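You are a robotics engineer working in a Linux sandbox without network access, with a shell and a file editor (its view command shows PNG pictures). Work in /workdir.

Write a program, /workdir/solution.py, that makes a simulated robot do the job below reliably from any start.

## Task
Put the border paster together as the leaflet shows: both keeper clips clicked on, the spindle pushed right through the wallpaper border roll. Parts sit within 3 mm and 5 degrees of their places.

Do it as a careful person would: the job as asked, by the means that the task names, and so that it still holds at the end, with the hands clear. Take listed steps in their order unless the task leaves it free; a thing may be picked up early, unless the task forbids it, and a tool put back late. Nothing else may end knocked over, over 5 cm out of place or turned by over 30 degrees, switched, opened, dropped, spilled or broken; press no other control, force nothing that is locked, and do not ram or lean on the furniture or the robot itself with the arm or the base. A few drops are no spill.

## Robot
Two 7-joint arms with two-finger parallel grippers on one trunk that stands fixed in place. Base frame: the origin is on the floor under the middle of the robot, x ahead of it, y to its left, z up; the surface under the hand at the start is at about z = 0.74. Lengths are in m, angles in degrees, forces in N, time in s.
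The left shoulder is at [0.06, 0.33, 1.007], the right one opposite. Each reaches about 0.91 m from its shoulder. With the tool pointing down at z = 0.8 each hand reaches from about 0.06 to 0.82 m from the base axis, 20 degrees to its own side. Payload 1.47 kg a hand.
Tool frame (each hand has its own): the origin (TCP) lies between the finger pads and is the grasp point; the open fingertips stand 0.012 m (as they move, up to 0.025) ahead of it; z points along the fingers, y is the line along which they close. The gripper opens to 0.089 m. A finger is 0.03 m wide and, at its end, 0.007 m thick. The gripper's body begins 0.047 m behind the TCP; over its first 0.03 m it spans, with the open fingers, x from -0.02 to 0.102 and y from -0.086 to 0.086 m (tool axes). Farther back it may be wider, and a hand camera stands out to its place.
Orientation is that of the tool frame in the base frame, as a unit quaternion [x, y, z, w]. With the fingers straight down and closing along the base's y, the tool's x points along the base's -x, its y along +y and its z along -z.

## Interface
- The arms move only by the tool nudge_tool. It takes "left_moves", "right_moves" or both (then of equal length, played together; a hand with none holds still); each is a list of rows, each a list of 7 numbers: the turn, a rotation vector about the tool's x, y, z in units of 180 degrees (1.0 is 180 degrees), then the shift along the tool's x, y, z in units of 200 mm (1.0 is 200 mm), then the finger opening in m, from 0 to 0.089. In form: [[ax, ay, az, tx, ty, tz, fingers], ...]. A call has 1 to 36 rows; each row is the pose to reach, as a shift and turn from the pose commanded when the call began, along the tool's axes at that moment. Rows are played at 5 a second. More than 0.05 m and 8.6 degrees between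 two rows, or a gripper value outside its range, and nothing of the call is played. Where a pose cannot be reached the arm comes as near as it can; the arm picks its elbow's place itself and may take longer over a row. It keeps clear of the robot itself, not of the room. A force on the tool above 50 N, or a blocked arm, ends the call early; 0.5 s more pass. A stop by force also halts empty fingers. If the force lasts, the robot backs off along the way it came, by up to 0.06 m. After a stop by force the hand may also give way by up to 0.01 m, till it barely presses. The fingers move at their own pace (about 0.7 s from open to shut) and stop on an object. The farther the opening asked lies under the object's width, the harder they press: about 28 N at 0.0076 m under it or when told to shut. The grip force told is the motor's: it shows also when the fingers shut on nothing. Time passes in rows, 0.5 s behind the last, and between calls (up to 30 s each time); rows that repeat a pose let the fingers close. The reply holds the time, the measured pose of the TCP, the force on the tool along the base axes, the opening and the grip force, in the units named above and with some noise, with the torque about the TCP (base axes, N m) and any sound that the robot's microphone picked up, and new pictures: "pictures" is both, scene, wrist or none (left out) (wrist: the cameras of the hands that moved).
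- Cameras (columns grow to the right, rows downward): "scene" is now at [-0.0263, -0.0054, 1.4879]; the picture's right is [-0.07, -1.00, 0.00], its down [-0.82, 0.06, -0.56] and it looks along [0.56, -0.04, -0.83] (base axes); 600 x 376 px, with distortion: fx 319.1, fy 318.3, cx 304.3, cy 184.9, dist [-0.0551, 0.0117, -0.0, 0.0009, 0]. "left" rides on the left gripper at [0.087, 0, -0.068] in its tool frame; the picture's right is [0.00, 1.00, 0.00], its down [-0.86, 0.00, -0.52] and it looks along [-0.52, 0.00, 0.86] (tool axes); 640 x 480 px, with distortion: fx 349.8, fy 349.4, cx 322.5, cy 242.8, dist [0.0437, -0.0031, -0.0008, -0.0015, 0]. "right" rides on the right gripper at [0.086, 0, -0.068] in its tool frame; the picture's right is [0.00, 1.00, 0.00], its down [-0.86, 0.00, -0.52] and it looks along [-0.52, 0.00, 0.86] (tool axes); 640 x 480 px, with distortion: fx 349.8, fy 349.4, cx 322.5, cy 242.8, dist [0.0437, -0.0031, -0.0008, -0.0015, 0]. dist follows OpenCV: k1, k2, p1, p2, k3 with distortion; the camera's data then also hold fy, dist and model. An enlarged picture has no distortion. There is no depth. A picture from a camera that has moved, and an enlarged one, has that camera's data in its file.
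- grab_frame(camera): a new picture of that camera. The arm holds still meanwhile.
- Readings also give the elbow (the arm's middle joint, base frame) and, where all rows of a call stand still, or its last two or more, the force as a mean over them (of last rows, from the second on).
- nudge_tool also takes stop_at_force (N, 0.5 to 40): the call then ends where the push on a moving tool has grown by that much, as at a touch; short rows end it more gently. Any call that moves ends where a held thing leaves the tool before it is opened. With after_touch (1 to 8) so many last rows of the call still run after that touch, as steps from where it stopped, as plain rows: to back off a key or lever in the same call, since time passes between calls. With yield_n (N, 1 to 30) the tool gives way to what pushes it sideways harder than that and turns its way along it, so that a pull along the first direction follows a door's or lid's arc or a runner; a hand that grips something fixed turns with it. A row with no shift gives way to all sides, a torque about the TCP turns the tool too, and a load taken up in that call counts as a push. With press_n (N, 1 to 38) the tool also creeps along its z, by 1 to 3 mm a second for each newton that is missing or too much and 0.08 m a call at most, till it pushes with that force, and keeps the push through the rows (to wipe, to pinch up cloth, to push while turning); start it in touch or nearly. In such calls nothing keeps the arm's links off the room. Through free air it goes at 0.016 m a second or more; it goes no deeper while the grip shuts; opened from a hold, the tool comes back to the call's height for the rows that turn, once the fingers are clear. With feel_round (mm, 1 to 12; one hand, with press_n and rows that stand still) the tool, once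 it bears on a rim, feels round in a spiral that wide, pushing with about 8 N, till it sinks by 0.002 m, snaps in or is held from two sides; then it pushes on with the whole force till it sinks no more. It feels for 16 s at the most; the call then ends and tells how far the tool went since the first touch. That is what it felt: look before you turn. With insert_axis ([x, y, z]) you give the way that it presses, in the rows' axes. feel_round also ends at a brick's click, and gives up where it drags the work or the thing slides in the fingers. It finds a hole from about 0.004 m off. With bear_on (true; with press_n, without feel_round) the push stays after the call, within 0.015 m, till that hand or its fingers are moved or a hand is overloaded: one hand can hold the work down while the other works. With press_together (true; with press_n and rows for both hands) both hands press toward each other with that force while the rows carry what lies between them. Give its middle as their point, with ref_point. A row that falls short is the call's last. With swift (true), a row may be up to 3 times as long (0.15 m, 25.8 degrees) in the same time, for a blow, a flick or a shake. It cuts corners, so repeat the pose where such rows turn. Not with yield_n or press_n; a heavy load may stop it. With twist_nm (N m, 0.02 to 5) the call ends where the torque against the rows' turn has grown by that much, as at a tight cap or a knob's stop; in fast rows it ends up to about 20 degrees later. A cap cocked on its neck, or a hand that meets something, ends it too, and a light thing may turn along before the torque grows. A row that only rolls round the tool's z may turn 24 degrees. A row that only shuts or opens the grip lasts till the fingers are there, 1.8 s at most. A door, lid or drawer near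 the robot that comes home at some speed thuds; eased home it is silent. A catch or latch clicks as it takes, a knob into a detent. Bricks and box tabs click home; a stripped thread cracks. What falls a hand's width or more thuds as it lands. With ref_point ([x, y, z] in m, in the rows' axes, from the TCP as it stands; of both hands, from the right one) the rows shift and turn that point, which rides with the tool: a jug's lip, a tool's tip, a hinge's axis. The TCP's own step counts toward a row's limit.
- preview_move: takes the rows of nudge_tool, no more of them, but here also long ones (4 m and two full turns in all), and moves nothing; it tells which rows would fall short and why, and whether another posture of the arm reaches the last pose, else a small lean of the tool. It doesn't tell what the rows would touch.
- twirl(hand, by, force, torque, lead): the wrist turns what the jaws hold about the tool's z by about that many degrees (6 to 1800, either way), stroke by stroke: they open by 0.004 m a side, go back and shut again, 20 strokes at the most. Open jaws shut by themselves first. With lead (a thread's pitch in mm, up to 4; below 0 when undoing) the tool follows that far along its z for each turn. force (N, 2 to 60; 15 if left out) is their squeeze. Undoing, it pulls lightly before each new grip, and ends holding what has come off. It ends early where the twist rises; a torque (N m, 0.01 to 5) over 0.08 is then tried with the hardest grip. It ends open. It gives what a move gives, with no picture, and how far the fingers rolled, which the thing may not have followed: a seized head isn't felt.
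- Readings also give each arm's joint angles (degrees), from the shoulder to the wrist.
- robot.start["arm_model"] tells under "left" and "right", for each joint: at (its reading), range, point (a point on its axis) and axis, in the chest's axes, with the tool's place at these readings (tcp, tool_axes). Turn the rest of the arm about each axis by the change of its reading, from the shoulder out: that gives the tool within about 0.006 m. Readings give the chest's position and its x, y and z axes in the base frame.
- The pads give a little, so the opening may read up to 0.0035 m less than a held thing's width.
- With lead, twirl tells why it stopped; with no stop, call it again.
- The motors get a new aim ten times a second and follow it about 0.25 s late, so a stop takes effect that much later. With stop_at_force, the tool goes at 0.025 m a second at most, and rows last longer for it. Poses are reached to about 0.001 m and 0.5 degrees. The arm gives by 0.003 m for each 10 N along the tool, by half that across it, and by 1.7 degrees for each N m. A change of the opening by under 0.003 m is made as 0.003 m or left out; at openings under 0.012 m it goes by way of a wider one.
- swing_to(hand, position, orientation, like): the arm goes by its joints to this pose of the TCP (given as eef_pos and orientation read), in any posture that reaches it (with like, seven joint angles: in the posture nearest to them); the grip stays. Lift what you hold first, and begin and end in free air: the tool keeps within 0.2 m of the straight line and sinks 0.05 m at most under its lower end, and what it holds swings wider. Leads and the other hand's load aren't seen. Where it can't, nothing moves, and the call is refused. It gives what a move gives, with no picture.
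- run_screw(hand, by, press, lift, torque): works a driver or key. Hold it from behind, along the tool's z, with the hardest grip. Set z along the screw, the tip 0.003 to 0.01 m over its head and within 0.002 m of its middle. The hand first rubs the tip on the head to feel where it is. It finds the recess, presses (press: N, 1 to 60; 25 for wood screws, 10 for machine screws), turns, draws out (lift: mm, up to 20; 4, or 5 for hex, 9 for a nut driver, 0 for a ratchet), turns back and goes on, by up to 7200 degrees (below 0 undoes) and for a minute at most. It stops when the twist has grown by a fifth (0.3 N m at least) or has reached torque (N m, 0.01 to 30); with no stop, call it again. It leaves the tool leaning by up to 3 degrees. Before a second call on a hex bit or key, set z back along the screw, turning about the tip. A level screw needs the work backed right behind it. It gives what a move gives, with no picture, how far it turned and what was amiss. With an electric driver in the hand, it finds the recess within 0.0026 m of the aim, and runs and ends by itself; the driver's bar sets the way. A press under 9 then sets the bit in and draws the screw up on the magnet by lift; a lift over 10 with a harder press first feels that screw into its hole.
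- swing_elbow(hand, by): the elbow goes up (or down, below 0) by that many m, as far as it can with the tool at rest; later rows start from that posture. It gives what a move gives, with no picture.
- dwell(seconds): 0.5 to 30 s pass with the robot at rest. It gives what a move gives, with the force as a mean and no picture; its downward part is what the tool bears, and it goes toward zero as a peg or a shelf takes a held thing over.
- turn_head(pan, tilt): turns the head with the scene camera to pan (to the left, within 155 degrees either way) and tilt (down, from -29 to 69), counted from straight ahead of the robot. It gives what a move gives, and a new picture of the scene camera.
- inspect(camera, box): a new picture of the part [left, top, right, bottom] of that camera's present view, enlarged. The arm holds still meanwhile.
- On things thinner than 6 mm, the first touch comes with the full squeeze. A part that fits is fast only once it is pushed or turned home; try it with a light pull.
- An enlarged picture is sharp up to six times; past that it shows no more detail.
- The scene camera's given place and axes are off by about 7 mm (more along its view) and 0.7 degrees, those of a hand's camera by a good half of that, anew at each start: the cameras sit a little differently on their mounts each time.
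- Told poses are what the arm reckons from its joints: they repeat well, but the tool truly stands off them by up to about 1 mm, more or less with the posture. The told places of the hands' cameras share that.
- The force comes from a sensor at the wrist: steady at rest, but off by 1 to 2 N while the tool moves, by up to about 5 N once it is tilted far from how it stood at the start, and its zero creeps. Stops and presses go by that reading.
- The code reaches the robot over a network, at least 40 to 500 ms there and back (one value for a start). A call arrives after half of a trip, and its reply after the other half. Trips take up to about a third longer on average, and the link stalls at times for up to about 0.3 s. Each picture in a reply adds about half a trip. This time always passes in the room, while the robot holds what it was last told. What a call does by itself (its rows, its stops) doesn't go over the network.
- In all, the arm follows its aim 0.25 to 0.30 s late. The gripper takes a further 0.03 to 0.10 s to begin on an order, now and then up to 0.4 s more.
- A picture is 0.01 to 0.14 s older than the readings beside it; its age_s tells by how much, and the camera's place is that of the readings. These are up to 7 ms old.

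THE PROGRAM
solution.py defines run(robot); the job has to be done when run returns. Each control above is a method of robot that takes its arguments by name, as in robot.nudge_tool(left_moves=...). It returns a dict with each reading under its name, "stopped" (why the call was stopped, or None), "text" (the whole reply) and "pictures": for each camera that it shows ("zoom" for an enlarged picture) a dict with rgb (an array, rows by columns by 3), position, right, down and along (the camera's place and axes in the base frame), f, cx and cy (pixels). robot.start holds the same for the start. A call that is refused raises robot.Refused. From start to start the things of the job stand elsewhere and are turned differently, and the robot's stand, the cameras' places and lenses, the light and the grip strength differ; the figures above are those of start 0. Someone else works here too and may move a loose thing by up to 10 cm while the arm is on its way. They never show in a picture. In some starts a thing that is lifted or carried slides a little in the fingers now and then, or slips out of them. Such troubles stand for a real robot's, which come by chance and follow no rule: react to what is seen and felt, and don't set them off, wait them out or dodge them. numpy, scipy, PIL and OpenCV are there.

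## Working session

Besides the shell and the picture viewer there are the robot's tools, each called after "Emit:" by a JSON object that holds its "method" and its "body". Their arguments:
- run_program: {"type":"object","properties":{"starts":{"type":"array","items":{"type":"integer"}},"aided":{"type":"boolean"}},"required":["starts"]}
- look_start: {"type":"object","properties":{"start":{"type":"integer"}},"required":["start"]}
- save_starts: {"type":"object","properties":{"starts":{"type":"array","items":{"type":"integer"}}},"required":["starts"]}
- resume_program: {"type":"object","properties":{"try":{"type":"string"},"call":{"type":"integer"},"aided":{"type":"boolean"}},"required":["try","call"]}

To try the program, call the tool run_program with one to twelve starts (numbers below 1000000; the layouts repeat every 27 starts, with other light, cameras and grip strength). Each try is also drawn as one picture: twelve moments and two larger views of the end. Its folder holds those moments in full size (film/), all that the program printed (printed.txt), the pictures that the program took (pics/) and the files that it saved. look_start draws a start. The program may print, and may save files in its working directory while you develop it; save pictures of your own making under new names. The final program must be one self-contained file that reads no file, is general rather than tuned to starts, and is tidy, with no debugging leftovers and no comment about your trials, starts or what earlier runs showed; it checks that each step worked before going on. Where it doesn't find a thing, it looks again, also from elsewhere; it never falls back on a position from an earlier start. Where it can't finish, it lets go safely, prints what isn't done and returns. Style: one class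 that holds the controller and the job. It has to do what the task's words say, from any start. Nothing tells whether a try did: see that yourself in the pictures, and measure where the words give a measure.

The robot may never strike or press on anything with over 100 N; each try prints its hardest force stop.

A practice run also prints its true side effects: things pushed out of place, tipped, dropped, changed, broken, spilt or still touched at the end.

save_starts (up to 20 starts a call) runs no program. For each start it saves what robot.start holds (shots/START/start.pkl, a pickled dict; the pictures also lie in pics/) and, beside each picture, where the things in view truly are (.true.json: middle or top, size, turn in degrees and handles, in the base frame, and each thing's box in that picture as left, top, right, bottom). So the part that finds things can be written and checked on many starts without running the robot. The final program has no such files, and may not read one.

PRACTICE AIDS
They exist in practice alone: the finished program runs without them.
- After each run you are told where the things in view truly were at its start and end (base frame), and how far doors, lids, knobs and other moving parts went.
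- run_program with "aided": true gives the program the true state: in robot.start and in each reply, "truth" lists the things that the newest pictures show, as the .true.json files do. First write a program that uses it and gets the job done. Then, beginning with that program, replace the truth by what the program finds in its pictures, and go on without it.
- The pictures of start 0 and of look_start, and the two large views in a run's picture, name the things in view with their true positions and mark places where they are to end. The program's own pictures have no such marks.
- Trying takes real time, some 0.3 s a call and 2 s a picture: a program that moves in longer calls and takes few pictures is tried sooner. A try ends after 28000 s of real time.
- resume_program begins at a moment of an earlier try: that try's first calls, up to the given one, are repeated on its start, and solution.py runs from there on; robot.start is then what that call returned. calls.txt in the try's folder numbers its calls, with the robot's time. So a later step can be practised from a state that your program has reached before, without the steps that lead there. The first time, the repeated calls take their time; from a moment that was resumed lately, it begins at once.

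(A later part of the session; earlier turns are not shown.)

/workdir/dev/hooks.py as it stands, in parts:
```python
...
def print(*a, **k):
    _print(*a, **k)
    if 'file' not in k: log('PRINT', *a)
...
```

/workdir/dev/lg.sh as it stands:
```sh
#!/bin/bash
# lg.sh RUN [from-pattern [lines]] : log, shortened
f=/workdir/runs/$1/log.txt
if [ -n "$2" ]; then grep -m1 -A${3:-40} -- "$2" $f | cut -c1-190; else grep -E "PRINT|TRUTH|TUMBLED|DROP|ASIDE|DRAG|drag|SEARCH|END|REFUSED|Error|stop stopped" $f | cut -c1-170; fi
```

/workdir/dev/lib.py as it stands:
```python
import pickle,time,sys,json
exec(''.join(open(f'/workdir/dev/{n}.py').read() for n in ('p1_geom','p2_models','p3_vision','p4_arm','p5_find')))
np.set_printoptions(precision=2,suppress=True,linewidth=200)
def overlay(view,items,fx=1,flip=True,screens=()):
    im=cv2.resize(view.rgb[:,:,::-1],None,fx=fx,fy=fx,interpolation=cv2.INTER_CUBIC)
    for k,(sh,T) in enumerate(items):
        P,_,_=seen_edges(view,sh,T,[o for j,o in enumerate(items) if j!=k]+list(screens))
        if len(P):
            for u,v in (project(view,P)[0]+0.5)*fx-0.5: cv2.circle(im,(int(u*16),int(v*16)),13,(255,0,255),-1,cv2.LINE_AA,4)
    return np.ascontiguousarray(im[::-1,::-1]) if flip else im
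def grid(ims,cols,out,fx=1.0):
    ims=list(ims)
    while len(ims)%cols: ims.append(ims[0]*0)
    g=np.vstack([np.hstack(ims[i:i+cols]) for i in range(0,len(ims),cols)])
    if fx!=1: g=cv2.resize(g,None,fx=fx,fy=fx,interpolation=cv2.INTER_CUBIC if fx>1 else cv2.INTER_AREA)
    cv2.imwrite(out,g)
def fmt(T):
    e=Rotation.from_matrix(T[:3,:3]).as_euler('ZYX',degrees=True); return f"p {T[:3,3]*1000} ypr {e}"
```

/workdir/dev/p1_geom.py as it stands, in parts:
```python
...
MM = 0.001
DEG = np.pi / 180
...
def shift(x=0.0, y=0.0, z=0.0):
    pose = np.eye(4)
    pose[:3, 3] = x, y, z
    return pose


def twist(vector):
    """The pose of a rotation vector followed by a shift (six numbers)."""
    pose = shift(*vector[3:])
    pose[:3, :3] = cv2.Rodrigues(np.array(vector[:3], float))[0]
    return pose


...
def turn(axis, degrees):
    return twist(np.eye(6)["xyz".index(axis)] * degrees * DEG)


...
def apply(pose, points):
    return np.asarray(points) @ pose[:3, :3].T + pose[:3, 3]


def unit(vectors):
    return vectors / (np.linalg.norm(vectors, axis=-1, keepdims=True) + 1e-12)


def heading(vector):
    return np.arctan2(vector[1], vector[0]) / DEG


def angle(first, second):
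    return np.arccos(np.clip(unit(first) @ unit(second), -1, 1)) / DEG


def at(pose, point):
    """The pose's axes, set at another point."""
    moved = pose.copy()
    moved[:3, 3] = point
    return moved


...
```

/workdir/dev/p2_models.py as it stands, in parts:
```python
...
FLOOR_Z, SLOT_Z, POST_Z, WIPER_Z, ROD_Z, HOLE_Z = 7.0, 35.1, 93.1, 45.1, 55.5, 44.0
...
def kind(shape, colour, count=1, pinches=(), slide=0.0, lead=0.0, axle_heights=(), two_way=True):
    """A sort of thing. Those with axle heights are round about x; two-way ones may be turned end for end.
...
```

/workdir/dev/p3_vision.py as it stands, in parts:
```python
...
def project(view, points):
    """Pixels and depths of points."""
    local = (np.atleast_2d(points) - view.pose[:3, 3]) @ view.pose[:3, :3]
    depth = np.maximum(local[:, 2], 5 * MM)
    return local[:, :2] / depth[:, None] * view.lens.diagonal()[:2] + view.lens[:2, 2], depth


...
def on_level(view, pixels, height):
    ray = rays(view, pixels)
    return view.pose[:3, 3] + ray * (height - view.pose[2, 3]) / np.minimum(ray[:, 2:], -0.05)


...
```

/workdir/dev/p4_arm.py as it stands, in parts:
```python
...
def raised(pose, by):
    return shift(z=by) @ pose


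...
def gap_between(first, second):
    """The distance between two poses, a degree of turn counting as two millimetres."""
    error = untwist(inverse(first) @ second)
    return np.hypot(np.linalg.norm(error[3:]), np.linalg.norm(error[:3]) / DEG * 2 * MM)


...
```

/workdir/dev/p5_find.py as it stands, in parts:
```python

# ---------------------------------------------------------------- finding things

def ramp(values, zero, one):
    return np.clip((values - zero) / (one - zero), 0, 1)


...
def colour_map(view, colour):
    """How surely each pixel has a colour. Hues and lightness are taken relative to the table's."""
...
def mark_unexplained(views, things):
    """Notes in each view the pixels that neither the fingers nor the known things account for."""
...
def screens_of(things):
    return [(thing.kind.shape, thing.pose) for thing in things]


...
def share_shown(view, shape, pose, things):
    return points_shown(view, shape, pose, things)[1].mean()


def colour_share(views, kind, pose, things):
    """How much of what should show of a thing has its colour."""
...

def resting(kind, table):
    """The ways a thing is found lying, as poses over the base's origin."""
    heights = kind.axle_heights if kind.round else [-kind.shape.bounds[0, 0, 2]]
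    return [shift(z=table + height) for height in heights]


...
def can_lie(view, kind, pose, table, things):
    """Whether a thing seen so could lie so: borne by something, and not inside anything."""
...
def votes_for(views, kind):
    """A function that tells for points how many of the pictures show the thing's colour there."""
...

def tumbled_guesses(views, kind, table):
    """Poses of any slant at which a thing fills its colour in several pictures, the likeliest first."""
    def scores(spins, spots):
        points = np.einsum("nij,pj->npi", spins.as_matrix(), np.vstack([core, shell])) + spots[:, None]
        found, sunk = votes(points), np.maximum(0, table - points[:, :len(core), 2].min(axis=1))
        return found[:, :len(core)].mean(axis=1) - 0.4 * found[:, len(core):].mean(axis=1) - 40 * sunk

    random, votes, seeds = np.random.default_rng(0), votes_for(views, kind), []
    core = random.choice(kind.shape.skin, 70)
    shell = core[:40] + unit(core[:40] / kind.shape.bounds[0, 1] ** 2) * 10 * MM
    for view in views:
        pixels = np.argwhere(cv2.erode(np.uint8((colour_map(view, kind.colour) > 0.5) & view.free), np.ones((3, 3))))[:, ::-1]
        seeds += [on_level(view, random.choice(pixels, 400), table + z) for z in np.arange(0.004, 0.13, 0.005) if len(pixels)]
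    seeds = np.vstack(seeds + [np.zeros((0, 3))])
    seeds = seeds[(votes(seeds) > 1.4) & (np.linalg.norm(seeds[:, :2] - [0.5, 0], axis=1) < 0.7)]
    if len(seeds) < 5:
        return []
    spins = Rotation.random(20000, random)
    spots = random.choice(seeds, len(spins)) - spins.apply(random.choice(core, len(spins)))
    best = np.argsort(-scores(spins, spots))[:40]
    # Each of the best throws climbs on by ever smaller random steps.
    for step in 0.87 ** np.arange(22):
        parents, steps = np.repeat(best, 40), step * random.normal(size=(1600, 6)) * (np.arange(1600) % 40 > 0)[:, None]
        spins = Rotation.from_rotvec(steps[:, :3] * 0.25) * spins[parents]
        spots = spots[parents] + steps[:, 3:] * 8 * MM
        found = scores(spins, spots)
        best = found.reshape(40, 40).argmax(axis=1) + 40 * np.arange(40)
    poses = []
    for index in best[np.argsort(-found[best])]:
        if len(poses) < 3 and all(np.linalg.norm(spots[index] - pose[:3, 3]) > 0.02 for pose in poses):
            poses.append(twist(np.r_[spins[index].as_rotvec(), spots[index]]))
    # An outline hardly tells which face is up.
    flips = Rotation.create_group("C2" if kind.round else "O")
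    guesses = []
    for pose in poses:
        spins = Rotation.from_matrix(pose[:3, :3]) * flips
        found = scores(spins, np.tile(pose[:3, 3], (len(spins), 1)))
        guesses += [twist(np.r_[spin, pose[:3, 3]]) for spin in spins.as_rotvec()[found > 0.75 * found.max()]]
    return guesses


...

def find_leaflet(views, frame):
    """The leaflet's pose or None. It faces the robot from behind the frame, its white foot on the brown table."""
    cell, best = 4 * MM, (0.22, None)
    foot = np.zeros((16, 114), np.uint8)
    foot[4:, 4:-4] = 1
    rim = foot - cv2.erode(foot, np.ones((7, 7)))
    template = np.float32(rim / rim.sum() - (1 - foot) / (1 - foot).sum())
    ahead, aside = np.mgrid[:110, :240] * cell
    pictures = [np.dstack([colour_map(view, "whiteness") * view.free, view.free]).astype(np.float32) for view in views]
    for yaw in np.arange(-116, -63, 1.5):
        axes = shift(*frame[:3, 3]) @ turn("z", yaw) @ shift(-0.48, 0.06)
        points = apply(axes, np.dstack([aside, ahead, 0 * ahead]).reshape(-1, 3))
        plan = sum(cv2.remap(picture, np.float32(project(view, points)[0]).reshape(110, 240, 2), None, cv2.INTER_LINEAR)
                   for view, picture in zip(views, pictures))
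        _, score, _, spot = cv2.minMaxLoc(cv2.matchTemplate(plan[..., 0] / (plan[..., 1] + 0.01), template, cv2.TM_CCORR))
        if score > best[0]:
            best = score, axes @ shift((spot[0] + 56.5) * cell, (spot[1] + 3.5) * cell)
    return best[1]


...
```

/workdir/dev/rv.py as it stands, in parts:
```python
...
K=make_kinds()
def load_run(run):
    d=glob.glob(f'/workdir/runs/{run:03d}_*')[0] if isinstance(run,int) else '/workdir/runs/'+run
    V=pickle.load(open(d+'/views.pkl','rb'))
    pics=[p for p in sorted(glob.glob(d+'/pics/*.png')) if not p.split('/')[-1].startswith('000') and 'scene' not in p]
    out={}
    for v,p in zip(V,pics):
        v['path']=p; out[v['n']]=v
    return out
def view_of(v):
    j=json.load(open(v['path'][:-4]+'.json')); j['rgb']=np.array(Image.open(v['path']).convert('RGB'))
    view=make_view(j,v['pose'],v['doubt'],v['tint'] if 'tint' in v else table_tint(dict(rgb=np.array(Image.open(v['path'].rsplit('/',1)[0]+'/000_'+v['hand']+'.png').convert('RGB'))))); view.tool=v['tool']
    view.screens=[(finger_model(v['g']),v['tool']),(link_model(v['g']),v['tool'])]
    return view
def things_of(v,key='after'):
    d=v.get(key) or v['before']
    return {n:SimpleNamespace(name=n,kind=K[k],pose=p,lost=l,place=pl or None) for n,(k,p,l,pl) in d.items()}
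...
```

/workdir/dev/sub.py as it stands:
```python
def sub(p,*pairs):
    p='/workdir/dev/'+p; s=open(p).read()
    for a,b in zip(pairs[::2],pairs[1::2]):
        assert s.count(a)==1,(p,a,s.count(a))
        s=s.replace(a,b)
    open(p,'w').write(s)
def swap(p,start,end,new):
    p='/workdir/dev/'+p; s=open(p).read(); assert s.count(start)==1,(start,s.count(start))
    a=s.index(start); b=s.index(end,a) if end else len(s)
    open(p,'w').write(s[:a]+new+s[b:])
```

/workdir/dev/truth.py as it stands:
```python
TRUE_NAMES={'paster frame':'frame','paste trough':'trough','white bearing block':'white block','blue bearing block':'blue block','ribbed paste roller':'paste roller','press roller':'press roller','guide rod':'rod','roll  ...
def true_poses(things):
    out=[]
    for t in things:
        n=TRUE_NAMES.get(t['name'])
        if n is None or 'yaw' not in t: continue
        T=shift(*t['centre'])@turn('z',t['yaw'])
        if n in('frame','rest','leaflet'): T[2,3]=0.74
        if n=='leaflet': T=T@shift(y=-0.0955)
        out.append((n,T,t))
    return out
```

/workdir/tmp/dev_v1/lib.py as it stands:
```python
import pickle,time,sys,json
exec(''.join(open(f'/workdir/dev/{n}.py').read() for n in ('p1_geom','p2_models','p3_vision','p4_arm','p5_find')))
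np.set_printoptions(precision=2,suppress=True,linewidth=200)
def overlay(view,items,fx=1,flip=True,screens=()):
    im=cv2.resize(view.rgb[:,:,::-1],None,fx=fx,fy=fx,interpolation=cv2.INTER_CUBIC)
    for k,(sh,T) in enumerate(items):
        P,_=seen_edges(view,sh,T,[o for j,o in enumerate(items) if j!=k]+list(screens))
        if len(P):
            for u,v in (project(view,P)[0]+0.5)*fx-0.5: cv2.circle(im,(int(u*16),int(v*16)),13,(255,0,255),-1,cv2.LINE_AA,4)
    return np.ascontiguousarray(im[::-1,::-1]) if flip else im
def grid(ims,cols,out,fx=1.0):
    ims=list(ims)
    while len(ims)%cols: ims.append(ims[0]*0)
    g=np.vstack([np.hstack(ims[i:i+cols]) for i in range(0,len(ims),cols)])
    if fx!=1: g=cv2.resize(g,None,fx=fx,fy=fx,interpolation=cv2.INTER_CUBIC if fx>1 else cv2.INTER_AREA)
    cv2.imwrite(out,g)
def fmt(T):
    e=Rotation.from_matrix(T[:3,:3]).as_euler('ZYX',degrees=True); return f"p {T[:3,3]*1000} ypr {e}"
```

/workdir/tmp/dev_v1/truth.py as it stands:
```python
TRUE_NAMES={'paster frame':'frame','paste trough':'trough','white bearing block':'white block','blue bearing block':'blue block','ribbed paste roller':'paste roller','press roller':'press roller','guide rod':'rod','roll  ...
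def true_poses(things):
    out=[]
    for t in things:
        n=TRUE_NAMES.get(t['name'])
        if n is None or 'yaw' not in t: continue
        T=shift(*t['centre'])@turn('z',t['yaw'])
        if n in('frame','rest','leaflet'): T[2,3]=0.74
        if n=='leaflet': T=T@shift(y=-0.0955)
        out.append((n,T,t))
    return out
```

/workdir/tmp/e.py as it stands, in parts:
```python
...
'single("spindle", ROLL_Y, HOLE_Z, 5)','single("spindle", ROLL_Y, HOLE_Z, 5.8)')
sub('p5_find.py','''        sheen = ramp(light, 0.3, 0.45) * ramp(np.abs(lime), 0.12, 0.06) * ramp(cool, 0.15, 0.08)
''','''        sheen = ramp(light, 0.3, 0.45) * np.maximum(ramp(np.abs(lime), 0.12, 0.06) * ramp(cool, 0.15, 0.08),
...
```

View /workdir/tmp/v.png

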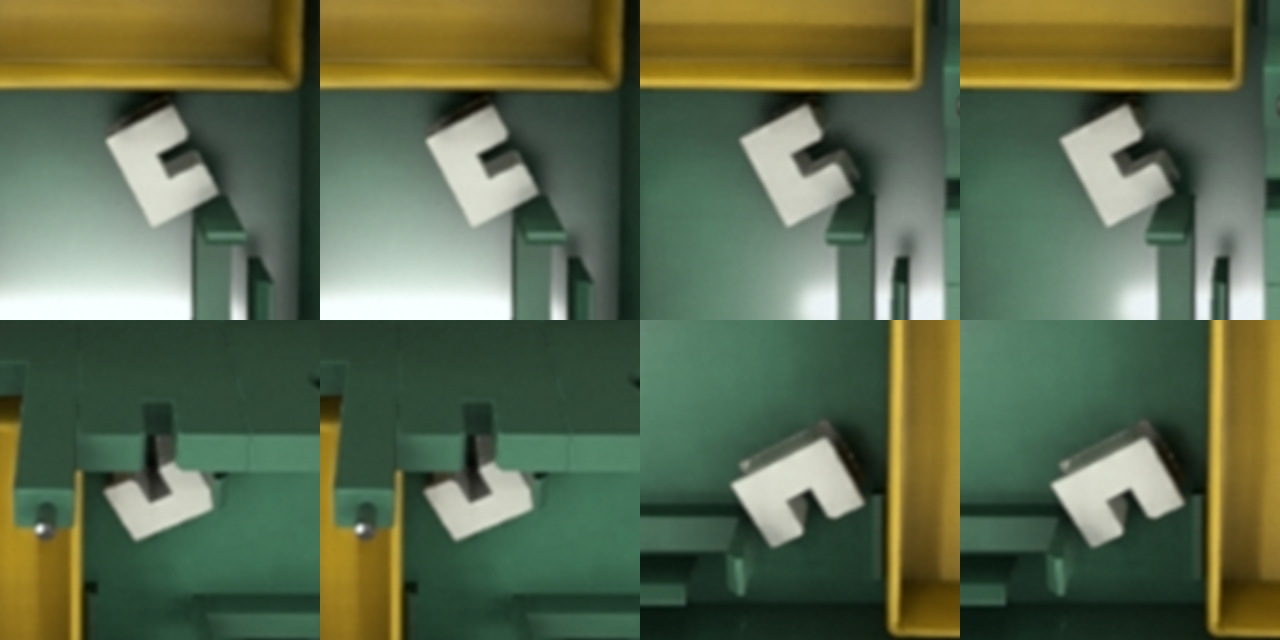

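```bash
cd /workdir && dev/lg.sh 020_start100 | cut -c1-200 | awk 'NR<=4 || NR>14' | head -40; echo; dev/lg.sh 020_start89 "DROP clip" 75 | cut -c1-175
```

```text
[130] DROP trough #48 0.75
[134] PRINT Setback: the trough slipped out of the fingers.
[134] SEARCH frame #50
[137]   #53 TRUTH trough is 64 off, at [0.35, 0.002, 0.784] 132.0 19
[257]   #83 TUMBLED trough None true [([0.35, 0.002, 0.784], 132.0, 19)] 6s
[272]   #87 TUMBLED trough None true [([0.35, 0.002, 0.784], 132.0, 19)] 7s
[286]   #90 TUMBLED trough None true [([0.35, 0.002, 0.784], 132.0, 19)] 6s
[296]   #92 TUMBLED trough None true [([0.35, 0.002, 0.784], 132.0, 19)] 5s
[306]   #94 TUMBLED trough None true [([0.35, 0.002, 0.784], 132.0, 19)] 6s
[321]   #97 TUMBLED trough None true [([0.35, 0.002, 0.784], 132.0, 19)] 6s
[335]   #99 TUMBLED trough None true [([0.35, 0.002, 0.784], 132.0, 19)] 6s
[349]   #102 TUMBLED trough None true [([0.35, 0.002, 0.784], 132.0, 19)] 5s
[349]    REFUSED swing_to it found no way there; nothing moved
[358]    REFUSED swing_to it found no way there; nothing moved
[363]   #106 TUMBLED trough None true [([0.35, 0.002, 0.784], 132.0, 19)] 5s
[372]   #108 TUMBLED trough None true [([0.35, 0.002, 0.784], 132.0, 19)] 5s
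[385]   #111 TUMBLED trough None true [([0.35, 0.002, 0.784], 132.0, 19)] 6s
[385]    REFUSED swing_to it found no way there; nothing moved
[398]   #113 TUMBLED trough None true [([0.35, 0.002, 0.784], 132.0, 19)] 6s
[414]   #116 TUMBLED trough None true [([0.35, 0.002, 0.784], 132.0, 19)] 5s
[422]   #118 TUMBLED trough None true [([0.35, 0.002, 0.784], 132.0, 19)] 5s
[431]   #120 TUMBLED trough None true [([0.35, 0.002, 0.784], 132.0, 19)] 6s
[445]   #123 TUMBLED trough None true [([0.35, 0.002, 0.784], 132.0, 19)] 6s
[458]   #125 TUMBLED trough None true [([0.35, 0.002, 0.784], 132.0, 19)] 7s
[486]   #128 TUMBLED trough None true [([0.35, 0.002, 0.784], 132.0, 19)] 6s
[496]   #130 TUMBLED trough None true [([0.35, 0.002, 0.784], 132.0, 19)] 6s
[505]   #132 TUMBLED trough None true [([0.35, 0.002, 0.784], 132.0, 19)] 6s
[521]   #135 TUMBLED trough None true [([0.35, 0.002, 0.784], 132.0, 19)] 7s
[535]   #137 TUMBLED trough None true [([0.35, 0.002, 0.784], 132.0, 19)] 6s
[550]   #140 TUMBLED trough None true [([0.35, 0.002, 0.784], 132.0, 19)] 5s
[559]   #142 TUMBLED trough None true [([0.35, 0.002, 0.784], 132.0, 19)] 5s
[568]   #144 TUMBLED trough None true [([0.35, 0.002, 0.784], 132.0, 19)] 5s
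[580]   #147 TUMBLED trough None true [([0.35, 0.002, 0.784], 132.0, 19)] 6s
[593]   #149 TUMBLED trough [0.35, 0.002, 0.785] yaw 132 tilt 161 slope -0.32 0.84/551 true [([0.35, 0.002, 0.784], 132.0, 19)] 5s
[593] ASIDE trough #149 [533. -34. 806.] -6
[657] ASIDE trough #165 [533.  -4. 757.] 84
[688]    #177 stop stopped in row 4 (left hand): the held thing left the tool; the commanded pose is now the  [-0.7, -1.0, -0.9]
[690] PRINT Setback: the trough slipped out of the fingers.
[690] SEARCH frame #177
[700]   #182 TRUTH trough is 15 off, at [0.531, -0.005, 0.756] -96.0 180

[444] DROP clip 2 #212 0.69
[447] PRINT Setback: the clip 2 slipped out of the fingers.
[447] SEARCH frame #214
[455]   #218 TRUTH clip is 56 off, at [0.368, -0.009, 0.754] -75.0 164
[455] SEARCH clip 2 #218
[458]   #220 observe clip 2 [52, -18, -14] moved
[461]   #222 observe clip 2 [52, -18, -14] moved
[467]   #225 observe clip 2 [52, -18, -14] moved
[467]   #225 TUMBLED clip [0.368, -0.009, 0.754] yaw 105 tilt 15 slope -0.06 0.89/794 true [([0.287, -0.211, 0.746], -155.0, 0), ([0.368, -0.009, 0.754], -75.0, 164)] 5s
[467] STEP clip 1 #225
[491]   took left cost 1.9 tilt 0 gaps 24/8 g 17.9 F 26.3 q [67, 37, 0, 99, 0, 44, 2]
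[499]   #236 held 0.95/158 slid [-0.3, 2.0, 0.5] off [0.3, 0.6, 20.6, -0.5, -0.0, 0.2] lag [-0.2, 0.1, 0.2]
[503]    #238 feel 14 ran short 6.5 [-5.6, 2.4, 11.9]
[506]    #241 eased [-0.2, -0.5, 0.0]
[506]   #242 held 0.99/159 slid [-0.0, 0.2, -0.2] off [-0.1, 0.3, 8.3, 0.2, -0.0, 0.2] lag [0.1, -0.1, -0.2]
[510]   #245 held 0.97/159 slid [-0.2, 0.1, -0.0] off [-0.5, 0.2, 22.2, 0.3, -0.0, 0.2] lag [-0.3, -0.3, 0.5]
[515]    #247 feel 14 stop short 6.0 [-1.3, -0.4, -0.1]
[518]    #248 ROUND ['ouch: [-0.0008, 0.0005, -0.0071]']  it sank and bears again, or is held from two side
[522]    #253 heard: snap
[524]    #253 press True [-10.6, 4.3, 19.0] lag [0.3, -0.3, 8.9]
[527]    #256 eased [-3.1, -1.1, 0.7]
[530]   #260 fitted 0.98/226 [0.1, -0.7, 0.7, -0.0, 0.1, 0.3] true [0, 1, 0]
[530] STEP clip 2 #260
[550]   took left cost 3.3 tilt 30 gaps 24/8 g 17.9 F 26.1 q [56, 15, 0, 138, -65, 30, -49]
[558]   #271 held 0.95/156 slid [-0.3, -0.4, 0.9] off [-0.4, 0.1, 22.5, 1.0, -0.1, -0.1] lag [-0.3, -0.1, 0.4]
[562]    #273 feel 14 ran short 5.2 [-3.4, 2.5, 8.3]
[565]    #275 eased [-1.0, 0.0, 1.6]
[565]   #276 held 0.99/156 slid [0.2, -0.3, 0.2] off [0.6, 0.5, 7.4, 0.2, 0.0, -0.1] lag [0.3, 0.0, 1.4]
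[568]   #279 held 0.97/156 slid [-0.0, -0.0, 0.0] off [0.2, 0.2, 22.3, 0.2, 0.0, -0.2] lag [-0.3, -0.2, 0.1]
[586]    #293 press False [-8.0, 7.0, 25.4] lag [0.9, 2.2, 15.8]
[590]    #297 eased [1.3, -2.1, 0.9]
[590]   #298 held 0.80/212 slid [-3.9, -3.9, 1.1] off [-0.2, -0.3, -1.4, 1.3, -0.3, 0.4] lag [-0.3, 0.0, -0.7]
[594]    #300 feel 10 ran short 3.0 [-1.3, -0.9, -2.8]
[594]   #301 TRUTH blue block is 20 off, at [0.439, -0.049, 0.837] 90.0 1
[594]   #301 TRUTH press roller is 12 off, at [0.439, 0.03, 0.838] 90.0 32
[594]   #301 held 0.97/215 slid [0.2, -0.9, -2.0] off [-0.3, 0.0, 20.6, -2.4, -0.0, 0.3] lag [-0.7, -1.2, -2.6]
[596]    #302 feel 6 ran short 2.9 [-0.3, -1.1, -1.9]
[610]    #314 press False [-11.5, 11.3, 30.9] lag [0.1, 0.5, 18.9]
[615]    #318 eased [0.7, 0.0, 1.7]
[615]   #319 held 0.97/212 slid [-0.1, -0.4, -1.2] off [0.5, -0.1, -0.3, -0.7, 0.2, -0.0] lag [-0.0, 0.1, 1.7]
[619]   #322 held 0.95/217 slid [0.1, -0.1, 0.0] off [0.2, -0.4, 22.4, 0.1, 0.3, -0.0] lag [0.2, -0.6, 0.3]
[623]    #324 feel 14 ran short 2.0 [-0.2, -3.3, -0.5]
[635]    #335 press False [-12.5, 7.1, 31.0] lag [1.9, -0.0, 19.2]
[639]    #339 eased [-1.1, -2.8, 1.6]
[639]   #340 held 0.96/218 slid [0.1, -0.2, -0.8] off [-0.2, 0.5, -0.2, -0.7, 0.0, 0.0] lag [1.2, -0.1, 2.3]
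[643]   #343 held 0.94/219 slid [0.1, -0.1, 0.0] off [0.1, 0.3, 22.4, 0.1, 0.3, -0.1] lag [0.1, -0.3, 0.5]
[659]    #356 press False [-15.4, 9.6, 29.3] lag [1.4, -0.3, 19.2]
[664]    #360 eased [-4.0, -1.5, 0.5]
[664]   #361 held 0.96/221 slid [-0.1, -0.1, -0.7] off [0.3, 0.5, -0.2, -0.6, 0.0, -0.2] lag [1.2, -0.4, 2.6]
[668]    #363 feel 10 ran short 2.1 [-1.1, -0.7, -1.8]
[668]   #364 held 0.94/218 slid [0.1, -0.1, 0.0] off [0.1, 0.6, 23.6, 0.3, 0.0, -0.1] lag [0.5, 0.5, 2.0]
[684]    #377 press False [-8.4, 11.3, 30.9] lag [0.4, 2.2, 19.3]
[688]    #381 eased [3.5, 0.3, 0.6]
[688]   #382 held 0.97/216 slid [0.4, -0.6, -0.9] off [0.4, 0.1, 0.3, -0.2, 0.1, 0.0] lag [0.3, 1.3, 3.0]
[692]   #385 held 0.95/217 slid [0.1, -0.2, 0.2] off [0.6, 0.3, 23.2, -0.0, 0.2, 0.3] lag [0.7, -1.0, 0.9]
[697]    #387 feel 14 ran short 4.8 [-0.9, 5.4, 4.6]
[699]    #388 ROUND ['ouch: [-0.0005, 0.0007, -0.0053]'] it sank and bears again, or is held from two sides
[708]    #397 press False [-11.3, 10.7, 29.4] lag [0.2, 0.2, 17.5]
[713]    #401 eased [-1.1, 0.5, 1.4]
[713]   #402 held 0.93/217 slid [0.4, -1.0, -3.8] off [0.2, 1.0, 1.3, -1.7, -0.8, -0.2] lag [-0.0, 0.2, 0.7]
[717]   #405 held 0.92/216 slid [0.1, -0.1, -0.1] off [0.0, -0.1, 21.0, 0.1, -0.2, 0.3] lag [-0.0, 0.2, -0.9]
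[722]    #407 feel 14 ran short 2.1 [-0.3, -4.5, -0.4]
[733]    #417 press False [-12.0, 5.6, 31.0] lag [2.7, 0.3, 18.5]
[738]    #422 eased [-0.2, -4.6, -0.1]
[738]   #423 held 0.97/214 slid [0.1, -0.1, 0.0] off [-0.4, 1.0, 1.0, 0.2, -0.3, 0.2] lag [2.1, 0.1, 0.4]
[742]   #426 held 0.94/211 slid [-0.0, -0.0, 0.1] off [-0.3, 0.1, 21.3, 0.2, -0.1, 0.2] lag [-0.6, -0.0, -0.6]
[742] PRINT Setback: the clip 2 does not go into its place.
[742]    #427 heard: pop
[753]    #431 feel 4 stop short 5.5 [-0.7, 0.0, -0.3]
[756] SEARCH frame #434
[763] STEP clip 2 #438
[789]   took left cost 3.9 tilt 31 gaps 13/8 g 17.9 F 26.2 q [57, 15, 0, 138, -66, 32, -49]
[798] PRINT Setback: the arm did not get to its pose.
[800]    #450 feel 8 ran short 14.5 [-0.2, -0.1, -1.0]
[800]    #450 eased [-0.2, -0.1, -1.0]
[804] SEARCH frame #453
```

```bash
cd /workdir && grep -c "press True" runs/*/log.txt | grep -v ":0" | wc -l; grep -h "press True" runs/01[3-9]*/log.txt | sed 's/.*press True//' | awk '{print $3}' | tr -d '\n'; echo; grep -c "press False" runs/*/log.txt | grep -v ":0"; python3 tmp/ft.py 020_start100 'trough' 55 62
```

```text
11
19.2]19.8]17.5]14.4]16.2]-12.0]14.4]18.7]17.1]19.5]14.2]18.6]18.2]14.5]15.3]15.8]20.4]19.2]16.9]16.9]
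runs/020_start89/log.txt:7
[55, 57, 60, 62]
  cand p [350.05   2.34 784.15] ypr [131.68  18.53  -0.05] 0.64 1879 -0.11 True
  cand p [349.85   2.32 784.65] ypr [ -48.3   -19.1  -178.68] 0.77 1176 -0.03 True
5.061435699462891 None
[([0.35, 0.002, 0.784], 132.0, 19)]
```

View /workdir/tmp/v.png

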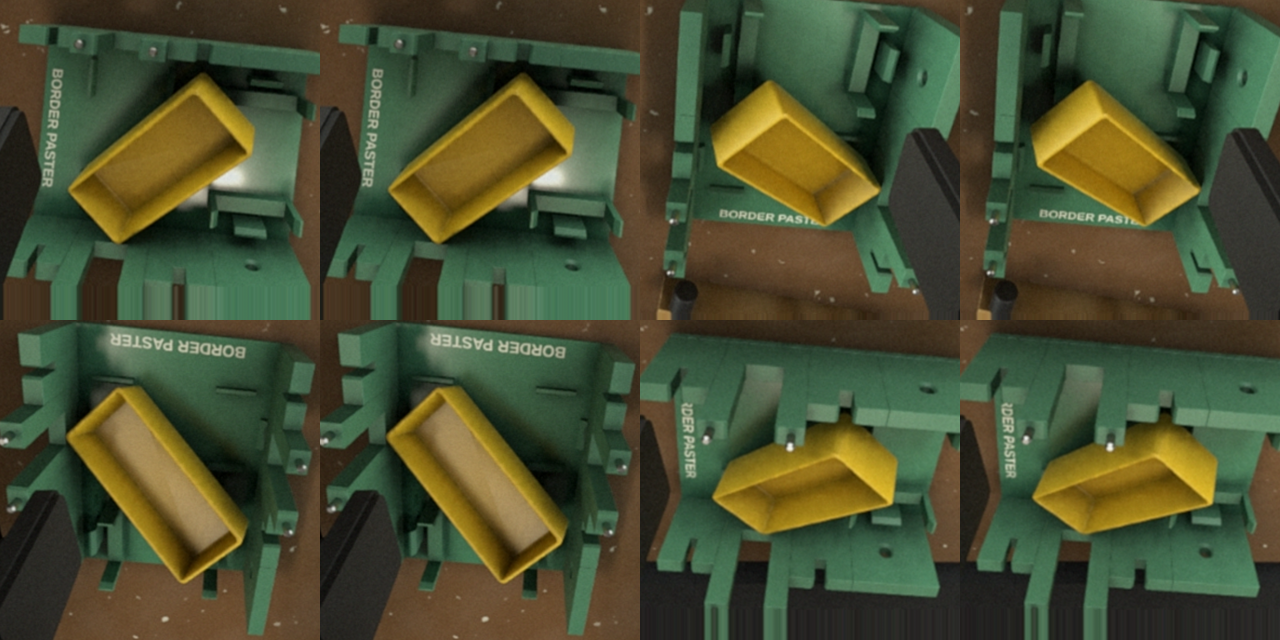

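```bash
cd /workdir && grep -H -E "TRUTH" runs/019_start89/log.txt runs/020_start{82,89,100}/log.txt | cut -c6-140 | head -30; python3 - <<'E'
exec(open('/workdir/dev/sub.py').read())
swap('p5_find.py','def tumbled_guesses','def find_leaflet','''def tumbled_guesses(views, kind, table):
    """Poses at which a thing fills its colour in several pictures: at any slant, and flat on each of its faces."""
    def scores(spins, spots):
        points = np.einsum("nij,pj->npi", spins.as_matrix(), np.vstack([core, shell])) + spots[:, None]
        found, sunk = votes(points), np.maximum(0, table - points[:, :len(core), 2].min(axis=1))
        return found[:, :len(core)].mean(axis=1) - 0.4 * found[:, len(core):].mean(axis=1) - 40 * sunk

    def climb(spins, spots, freedom, count):
        """The best throws climb on by ever smaller random steps. Returns their (score, pose), the best first."""
        best = np.argsort(-scores(spins, spots))[:count]
        for size in 0.87 ** np.arange(22):
            steps = size * freedom * random.normal(size=(30 * count, 6)) * (np.arange(30 * count) % 30 > 0)[:, None]
            spins = Rotation.from_rotvec(steps[:, :3] * 0.25) * spins[np.repeat(best, 30)]
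            spots = spots[np.repeat(best, 30)] + steps[:, 3:] * 8 * MM
            found = scores(spins, spots)
            best = found.reshape(count, 30).argmax(axis=1) + 30 * np.arange(count)
        return [(found[index], twist(np.r_[spins[index].as_rotvec(), spots[index]])) for index in best[np.argsort(-found[best])]]

    random, votes, seeds = np.random.default_rng(0), votes_for(views, kind), []
    core = random.choice(kind.shape.skin, 70)
    shell = core[:40] + unit(core[:40] / kind.shape.bounds[0, 1] ** 2) * 10 * MM
    for view in views:
        pixels = np.argwhere(cv2.erode(np.uint8((colour_map(view, kind.colour) > 0.5) & view.free), np.ones((3, 3))))[:, ::-1]
        seeds += [on_level(view, random.choice(pixels, 400), table + z) for z in np.arange(0.004, 0.13, 0.005) if len(pixels)]
    seeds = np.vstack(seeds + [np.zeros((0, 3))])
    seeds = seeds[(votes(seeds) > 1.4) & (np.linalg.norm(seeds[:, :2] - [0.5, 0], axis=1) < 0.7)]
    if len(seeds) < 5:
        return []
    spins, slanted, guesses = Rotation.random(20000, random), [], []
    for _, pose in climb(spins, random.choice(seeds, len(spins)) - spins.apply(random.choice(core, len(spins))), np.ones(6), 40):
        if len(slanted) < 3 and all(np.linalg.norm((pose - other)[:3, 3]) > 0.02 for other in slanted):
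            slanted.append(pose)
            # An outline hardly tells which face is up.
            spins = Rotation.from_matrix(pose[:3, :3]) * Rotation.create_group("C2" if kind.round else "O")
            found = scores(spins, np.tile(pose[:3, 3], (len(spins), 1)))
            guesses += [twist(np.r_[spin, pose[:3, 3]]) for spin in spins.as_rotvec()[found > 0.75 * found.max()]]
    for face, floor in itertools.product(FACES[:2 if kind.round else 4], (table, table + FLOOR_Z * MM)):
        spins = Rotation.from_rotvec(np.outer(random.uniform(-np.pi, np.pi, 3000), [0, 0, 1])) * Rotation.from_matrix(face[:3, :3])
        spots = (random.choice(seeds, len(spins)) - spins.apply(random.choice(core, len(spins)))) * [1, 1, 0]
        flat = climb(spins, spots + laid(kind, face, floor)[:3, 3], np.array([0, 0, 1, 1, 1, 0]), 6)
        guesses += [at(turn("z", yaw) @ pose, pose[:3, 3]) for score, pose in flat if score > 0 for yaw in (0, 180)]
    return guesses


def find_tumbled(views, kind, table, things):
    """Searches pictures from several sides for a thing that may lie any way, on anything. Returns a fit or None."""
    def fit_from(pose, nudges):
        witnesses = sorted(views, key=lambda view: -share_shown(view, kind.shape, at(np.eye(4), pose[:3, 3]), things))[:4]
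        fit = best_fit(witnesses, kind.shape, pose, [8 * DEG] * 3 + [5 * MM] * 3, 4 * MM, screens_of(things), nudges)
        fit.view, fit.support = witnesses[0], fit.count * (fit.share - 0.33)
        fit.colour = colour_share(witnesses, kind, fit.pose, things)
        return fit

    starts, nudges = [], np.diag([10, 10, 10, 3, 3, 3])
    for pose in tumbled_guesses(views, kind, table):
        if all(gap_between(pose @ twin, start) > 0.02 for start in starts for twin in kind.twins):
            starts.append(pose)
    roughs = sorted((fit_from(pose, ()) for pose in starts), key=lambda fit: -fit.support)
    fits = [fit_from(fit.pose @ flip, nudges) for fit in roughs[:3] for flip in (FACES[0], FACES[3])]
    fits = [fit for fit in fits if fit.share > 0.55 and fit.colour > 0.3 and can_lie(fit.view, kind, fit.pose, table, things)]
    return max(fits, key=lambda fit: fit.support, default=None)


''')
sub('p5_find.py','''def resting(kind, table):
    """The ways a thing is found lying, as poses over the base's origin."""
    heights = kind.axle_heights if kind.round else [-kind.shape.bounds[0, 0, 2]]
    return [shift(z=table + height) for height in heights]
''','''def laid(kind, face, floor):
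    """The pose over the base's origin in which a thing lies on one of its faces."""
    return raised(face, floor - apply(face, kind.shape.corners)[:, 2].min())


def resting(kind, table):
    """The ways a thing is found lying at first."""
    return [shift(z=table + height) for height in kind.axle_heights] or [laid(kind, FACES[0], table)]
''','''# ---------------------------------------------------------------- finding things
''','''# ---------------------------------------------------------------- finding things

FACES = (turn("x", 0), turn("y", 90), turn("x", 90), turn("x", 180))

''')
E
cat > dev/tb.py <<'E'
# benchmark of find_tumbled
exec(open('/workdir/dev/rv.py').read().split("if __name__")[0])
CASES=[('020_start94','white block 2',76,81),('020_start96','white block 1',75,80),('020_start96','white block 1',80,88),('020_start97','white block 1',96,101),('020_start100','trough',55,60),('020_start100','trough',57,66),('020_start89','clip 2',220,225)]
exec(open('/workdir/dev/tb_cases.py').read())
sel=sys.argv[1:]
_bf=best_fit
for i,(run,name,a,b) in enumerate(CASES):
    if sel and str(i) not in sel: continue
    V=load_run(run); ns=[n for n in V if a<=n<=b]; views=[view_of(V[n]) for n in ns]; v=V[ns[-1]]; th=things_of(v,'before'); kind=th[name].kind
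    oth=[x for k,x in th.items() if k!=name and not x.lost]; K['frame'].shape.riders=[]
    mark_unexplained(views,oth); t0=time.time(); N=[0]
    def best_fit(*a,**k): N[0]+=1; return _bf(*a,**k)
    f=find_tumbled(views,kind,v['table'],oth)
    tr=min([t for k,T,t in true_poses(v['truth']) if k==kind.name],key=lambda t:np.linalg.norm(np.array(t['centre'])-(f.pose if f else th[name].pose)[:3,3]))
    print(i,run,name,len(ns),f'{time.time()-t0:.0f}s',N,f and f"err {((f.pose[:3,3]-tr['centre'])*1000).round()} tilt {angle(f.pose[:3,2],np.array([0,0,1.])):.0f}/{tr.get('tilt')} yaw {heading(f.pose[:,0]):.0f}/{tr['yaw']} share {f.share:.2f}/{f.count} col {f.colour:.2f}",flush=True)
    if not sel:
        out=[]
        if f: oth=oth+[SimpleNamespace(name=name,kind=kind,pose=f.pose)]
        mark_unexplained(views,oth)
        for k in ('white block','press roller','clip','rod'):
            g=find_tumbled(views,K[k],v['table'],oth)
            if g: out.append(f"{k} {g.pose[:3,3]} {g.share:.2f}/{g.count} col {g.colour:.2f}")
        if out: print('    FALSE',out)
E
touch dev/tb_cases.py; python3 dev/tb.py 0 1 2 3 4 5 6
```

```text
019_start89/log.txt:[124]   #50 TRUTH trough is 73 off, at [0.455, 0.01, 0.804] -128.0 42
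019_start89/log.txt:[792]   #338 TRUTH rod is 24 off, at [0.56, 0.26, 0.747] 102.0 0
020_start82/log.txt:[258]   #111 TRUTH blue block is 703 off, at [0.224, -0.002, 0.055] -116.0 90
020_start82/log.txt:[258]   #111 TRUTH paste roller is 134 off, at [0.253, 0.044, 0.762] 20.0 122
020_start89/log.txt:[346]   #171 TRUTH press roller is 101 off, at [0.435, 0.039, 0.841] 86.0 24
020_start89/log.txt:[455]   #218 TRUTH clip is 56 off, at [0.368, -0.009, 0.754] -75.0 164
020_start89/log.txt:[594]   #301 TRUTH blue block is 20 off, at [0.439, -0.049, 0.837] 90.0 1
020_start89/log.txt:[594]   #301 TRUTH press roller is 12 off, at [0.439, 0.03, 0.838] 90.0 32
020_start89/log.txt:[808]   #456 TRUTH clip is 203 off, at [0.291, -0.026, 0.746] -50.0 180
020_start89/log.txt:[849]   #475 TRUTH blue block is 33 off, at [0.436, -0.045, 0.849] 92.0 98
020_start89/log.txt:[849]   #475 TRUTH clip is 20 off, at [0.438, -0.05, 0.872] 90.0 169
020_start100/log.txt:[137]   #53 TRUTH trough is 64 off, at [0.35, 0.002, 0.784] 132.0 19
020_start100/log.txt:[700]   #182 TRUTH trough is 15 off, at [0.531, -0.005, 0.756] -96.0 180
020_start100/log.txt:[804]   #219 TRUTH press roller is 12 off, at [0.353, 0.287, 0.772] -105.0 0
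0 020_start94 white block 2 3 10s [20] err [ 0.  0. -0.] tilt 1/0 yaw 143/-37.0 share 0.80/984 col 0.99
1 020_start96 white block 1 3 11s [30] err [ 0. -0.  1.] tilt 92/90 yaw 131/119.0 share 0.72/828 col 0.89
2 020_start96 white block 1 5 14s [31] err [0. 0. 0.] tilt 90/90 yaw 21/119.0 share 0.80/887 col 0.90
3 020_start97 white block 1 3 7s [14] err [-1. -1.  0.] tilt 89/90 yaw -44/-84.0 share 0.86/937 col 0.98
4 020_start100 trough 3 10s [26] err [0. 0. 0.] tilt 18/19 yaw -48/132.0 share 0.64/1432 col 0.96
5 020_start100 trough 5 14s [29] err [-0.  0.  1.] tilt 19/19 yaw 131/132.0 share 0.67/1860 col 0.96
6 020_start89 clip 2 3 8s [18] err [ 0. -0. -0.] tilt 15/164 yaw -75/-75.0 share 0.89/796 col 0.92
```

```bash
cd /workdir && grep -E "observe|TUMBLED" runs/019_start89/log.txt | head -6 | cut -c1-100; grep -A12 "DROP press" runs/020_start89/log.txt | cut -c1-150;  grep -A9 "DROP paste" runs/020_start82/log.txt | cut -c1-150; grep -A60 "#177 stop" runs/020_start100/log.txt | cut -c1-170
```

```text
[127]   #52 observe trough [-19, 1, 70] moved
[135]   #54 observe trough [-19, 1, 70] moved
[141]   #56 observe trough [-19, 1, 70] moved
[146]   #58 observe trough [-19, 1, 70] moved
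[150]   #60 observe trough [-19, 1, 70] moved
[154]   #62 observe trough [-19, 1, 70] moved rod4
[339] DROP press roller #166 0.97
[342] PRINT Setback: the press roller slipped out of the fingers.
[342] SEARCH frame #168
[346]   #171 TRUTH press roller is 101 off, at [0.435, 0.039, 0.841] 86.0 24
[358]   #175 NOTSEEN 0.23/475 [0.2, -0.1, -0.0, -0.0, 0.7, 0.2] true [1, 0, -101]
[358] SEARCH press roller #175
[362]   #177 observe press roller [1, 0, -101] moved
[366]   #179 observe press roller [1, 0, -101] moved
[373]   #182 observe press roller [1, 0, -101] moved
[373]   #182 TUMBLED press roller None true [([0.435, 0.039, 0.841], 86.0, 24)] 4s
[380]   #184 observe press roller [1, 0, -101] moved
[380]   #184 TUMBLED press roller [0.435, 0.039, 0.841] yaw -94 tilt 5 slope -0.04 0.81/949 true [([0.435, 0.039, 0.841], 86.0, 24)] 4s
[380] STEP press roller #184
[251] DROP paste roller #106 0.81
[254] PRINT Setback: the paste roller slipped out of the fingers.
[254] SEARCH frame #108
[254]    #109 heard: thud
[258]   #111 TRUTH blue block is 703 off, at [0.224, -0.002, 0.055] -116.0 90
[258]   #111 TRUTH paste roller is 134 off, at [0.253, 0.044, 0.762] 20.0 122
[258] SEARCH paste roller #111
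[263]   #113 observe paste roller [131, 16, -22] moved
[269]   #115 discover new paste roller[0, 0, 0] unfound ['blue block 2']
[269]   #115 observe paste roller [0, 0, 0] moved paste roller134
[688]    #177 stop stopped in row 4 (left hand): the held thing left the tool; the commanded pose is now the  [-0.7, -1.0, -0.9]
[688]    #177 heard: thud
[690] PRINT Setback: the trough slipped out of the fingers.
[690] SEARCH frame #177
[700]   #182 TRUTH trough is 15 off, at [0.531, -0.005, 0.756] -96.0 180
[700]   #182 observe frame [0, 0, 1] moved rod7
[700] SEARCH trough #182
[704]   #184 observe trough [2, 0, -15] moved rod7
[710]   #186 observe trough [2, 0, -15] moved
[716]   #189 observe trough [2, 0, -15] moved
[716]   #189 TUMBLED trough [0.532, -0.005, 0.756] yaw 84 tilt 180 slope 0.00 0.91/752 true [([0.531, -0.005, 0.756], -96.0, 180)] 4s
[716] ASIDE trough #189 [533. -34. 806.] -6
[748]   took left cost 4.5 tilt 45 gaps 24/8 g 56.1 F 27.2 q [50, 66, 0, 51, -31, 97, 139]
[768] ASIDE trough #206 [533.  -4. 757.] 84
[785]   #211 observe trough [1, 0, 1] moved press roller8
[794]   took left cost 3.2 tilt 15 gaps 24/8 g 56.1 F 28.2 q [33, 51, 0, 63, 7, 80, 25]
[804]   #219 TRUTH press roller is 12 off, at [0.353, 0.287, 0.772] -105.0 0
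[808]    #220 feel 4 stop short 1.9 [-0.6, -0.6, -0.5]
[812]   #224 observe trough [0, 1, 1] moved white block 14 roll5
[812] STEP trough #224
[834]   took left cost 0.5 tilt 0 gaps 24/8 g 56.1 F 27.8 q [35, 35, 0, 101, 0, 44, 119]
[840]   #237 held 0.91/295 slid [-0.4, 0.7, -0.5] off [0.4, 1.0, 106.3, -0.2, -0.6, 0.1] lag [-0.4, 0.3, -0.4]
[846]   #239 held 0.89/254 slid [-0.1, 0.0, 0.1] off [-0.2, 0.4, 20.0, -0.2, 0.1, 0.2] lag [-0.3, 0.3, 0.0]
[850]   #242 held 0.88/229 slid [0.0, 0.0, 0.0] off [-0.7, -0.2, -0.3, -0.0, -0.1, 0.2] lag [-0.9, 0.6, 1.2]
[855]   #246 fitted 0.87/340 [-0.9, -0.3, 0.2, 0.1, 0.6, 0.2] true [0, 0, 1]
[855] STEP white block 2 #246
[874]   took right cost 0.4 tilt 0 gaps 24/8 g 18.8 F 28.0 q [19, 31, 0, 109, 0, 40, -140]
[886]   #259 held 0.88/245 slid [-0.2, 0.6, 0.7] off [-0.2, -0.2, 78.9, 0.8, 0.2, 0.3] lag [-0.4, -0.0, 0.4]
[894]   #262 held 0.89/50 slid [0.6, -0.4, 0.6] off [-0.3, 1.1, 0.2, 0.9, 0.1, -0.2] lag [0.3, 0.2, 1.3]
[899]   #266 fitted 0.88/148 [-0.5, 0.7, 0.9, -0.0, 0.7, -0.1] true [-1, 0, 0]
[899] STEP white block 1 #266
[910]   #271 observe white block 1 [-1, 0, 1] moved white block 14 roll5 clip 14 blue block 15 clip 24
[918]   took right cost 1.4 tilt 0 gaps 24/8 g 18.8 F 27.7 q [-87, 16, 90, 156, 145, -29, 86]
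[924]    REFUSED swing_to it found no way there; nothing moved
[924] PRINT Setback: found no way for the arm.
[933]    #280 feel 4 stop short 1.5 [-0.2, 0.0, 1.6]
[937] SEARCH frame #283
[950] STEP white block 1 #289
[969]   took right cost 1.4 tilt 0 gaps 24/8 g 19.1 F 27.8 q [-87, 16, 91, 156, 145, -29, 86]
[975]    REFUSED swing_to it found no way there; nothing moved
[975] PRINT Setback: found no way for the arm.
[984]    #302 feel 4 stop short 1.5 [-0.1, -0.1, 1.1]
[988] SEARCH frame #305
[1001]   #311 discover new rod[0, 0, 1] unfound []
[1001]   #311 observe frame [0, 0, 1] moved rod5
[1001] STEP white block 1 #311
[1026]   took right cost 1.8 tilt 0 gaps 24/8 g 18.8 F 28.0 q [-87, 16, 91, 156, 145, -29, 86]
[1032]    REFUSED swing_to it found no way there; nothing moved
[1032] PRINT Setback: found no way for the arm.
[1041]    #324 feel 4 stop short 1.8 [0.1, 0.1, 1.7]
[1045] SEARCH frame #327
[1059]   #333 observe frame [0, 0, 1] moved rod5
[1059] STEP white block 1 #333
[1068]    REFUSED swing_to it found no way there; nothing moved
[1068] PRINT Setback: found no way for the arm.
[1068] SEARCH frame #334
[1074]   #337 discover new rod[0, 0, 1] unfound []
[1074]   #337 observe frame [0, 0, 1] moved rod4
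[1074] STEP white block 1 #337
[1074]    REFUSED swing_to it found no way there; nothing moved
[1074] PRINT Setback: found no way for the arm.
```

```bash
cd /workdir && cat > tmp/cl.py <<'E'
exec(open('/workdir/dev/rv.py').read().split("if __name__")[0])
V=load_run('020_start89'); ims=[]
print([n for n in V if 225<n<280 or 430<n<470])
for n,name in [(236,'clip 1'),(271,'clip 2'),(260,'clip 1'),(298,'clip 2')]+[(n,'clip 1') for n in V if 225<n<236][:2]+[(n,'clip 2') for n in V if 260<n<271][:2]:
    v=V[n]; w=view_of(v); th=things_of(v); c=th[name].pose[:3,3]; u=project(w,c)[0][0]; r=int(0.036*w.lens[0,0]/project(w,c)[1][0])
    im=cv2.resize(cv2.getRectSubPix(w.rgb[:,:,::-1].copy(),(2*r,2*r),tuple(u.tolist())),(360,360),interpolation=cv2.INTER_CUBIC); cv2.putText(im,f'{n} {name}',(5,20),0,0.6,(255,255,0),2); ims.append(im)
grid(ims,4,'/workdir/tmp/v.png',1)
E
python3 tmp/cl.py
```

```text
[229, 236, 242, 245, 260, 263, 271, 276, 279, 438, 441, 456, 459, 462]
```

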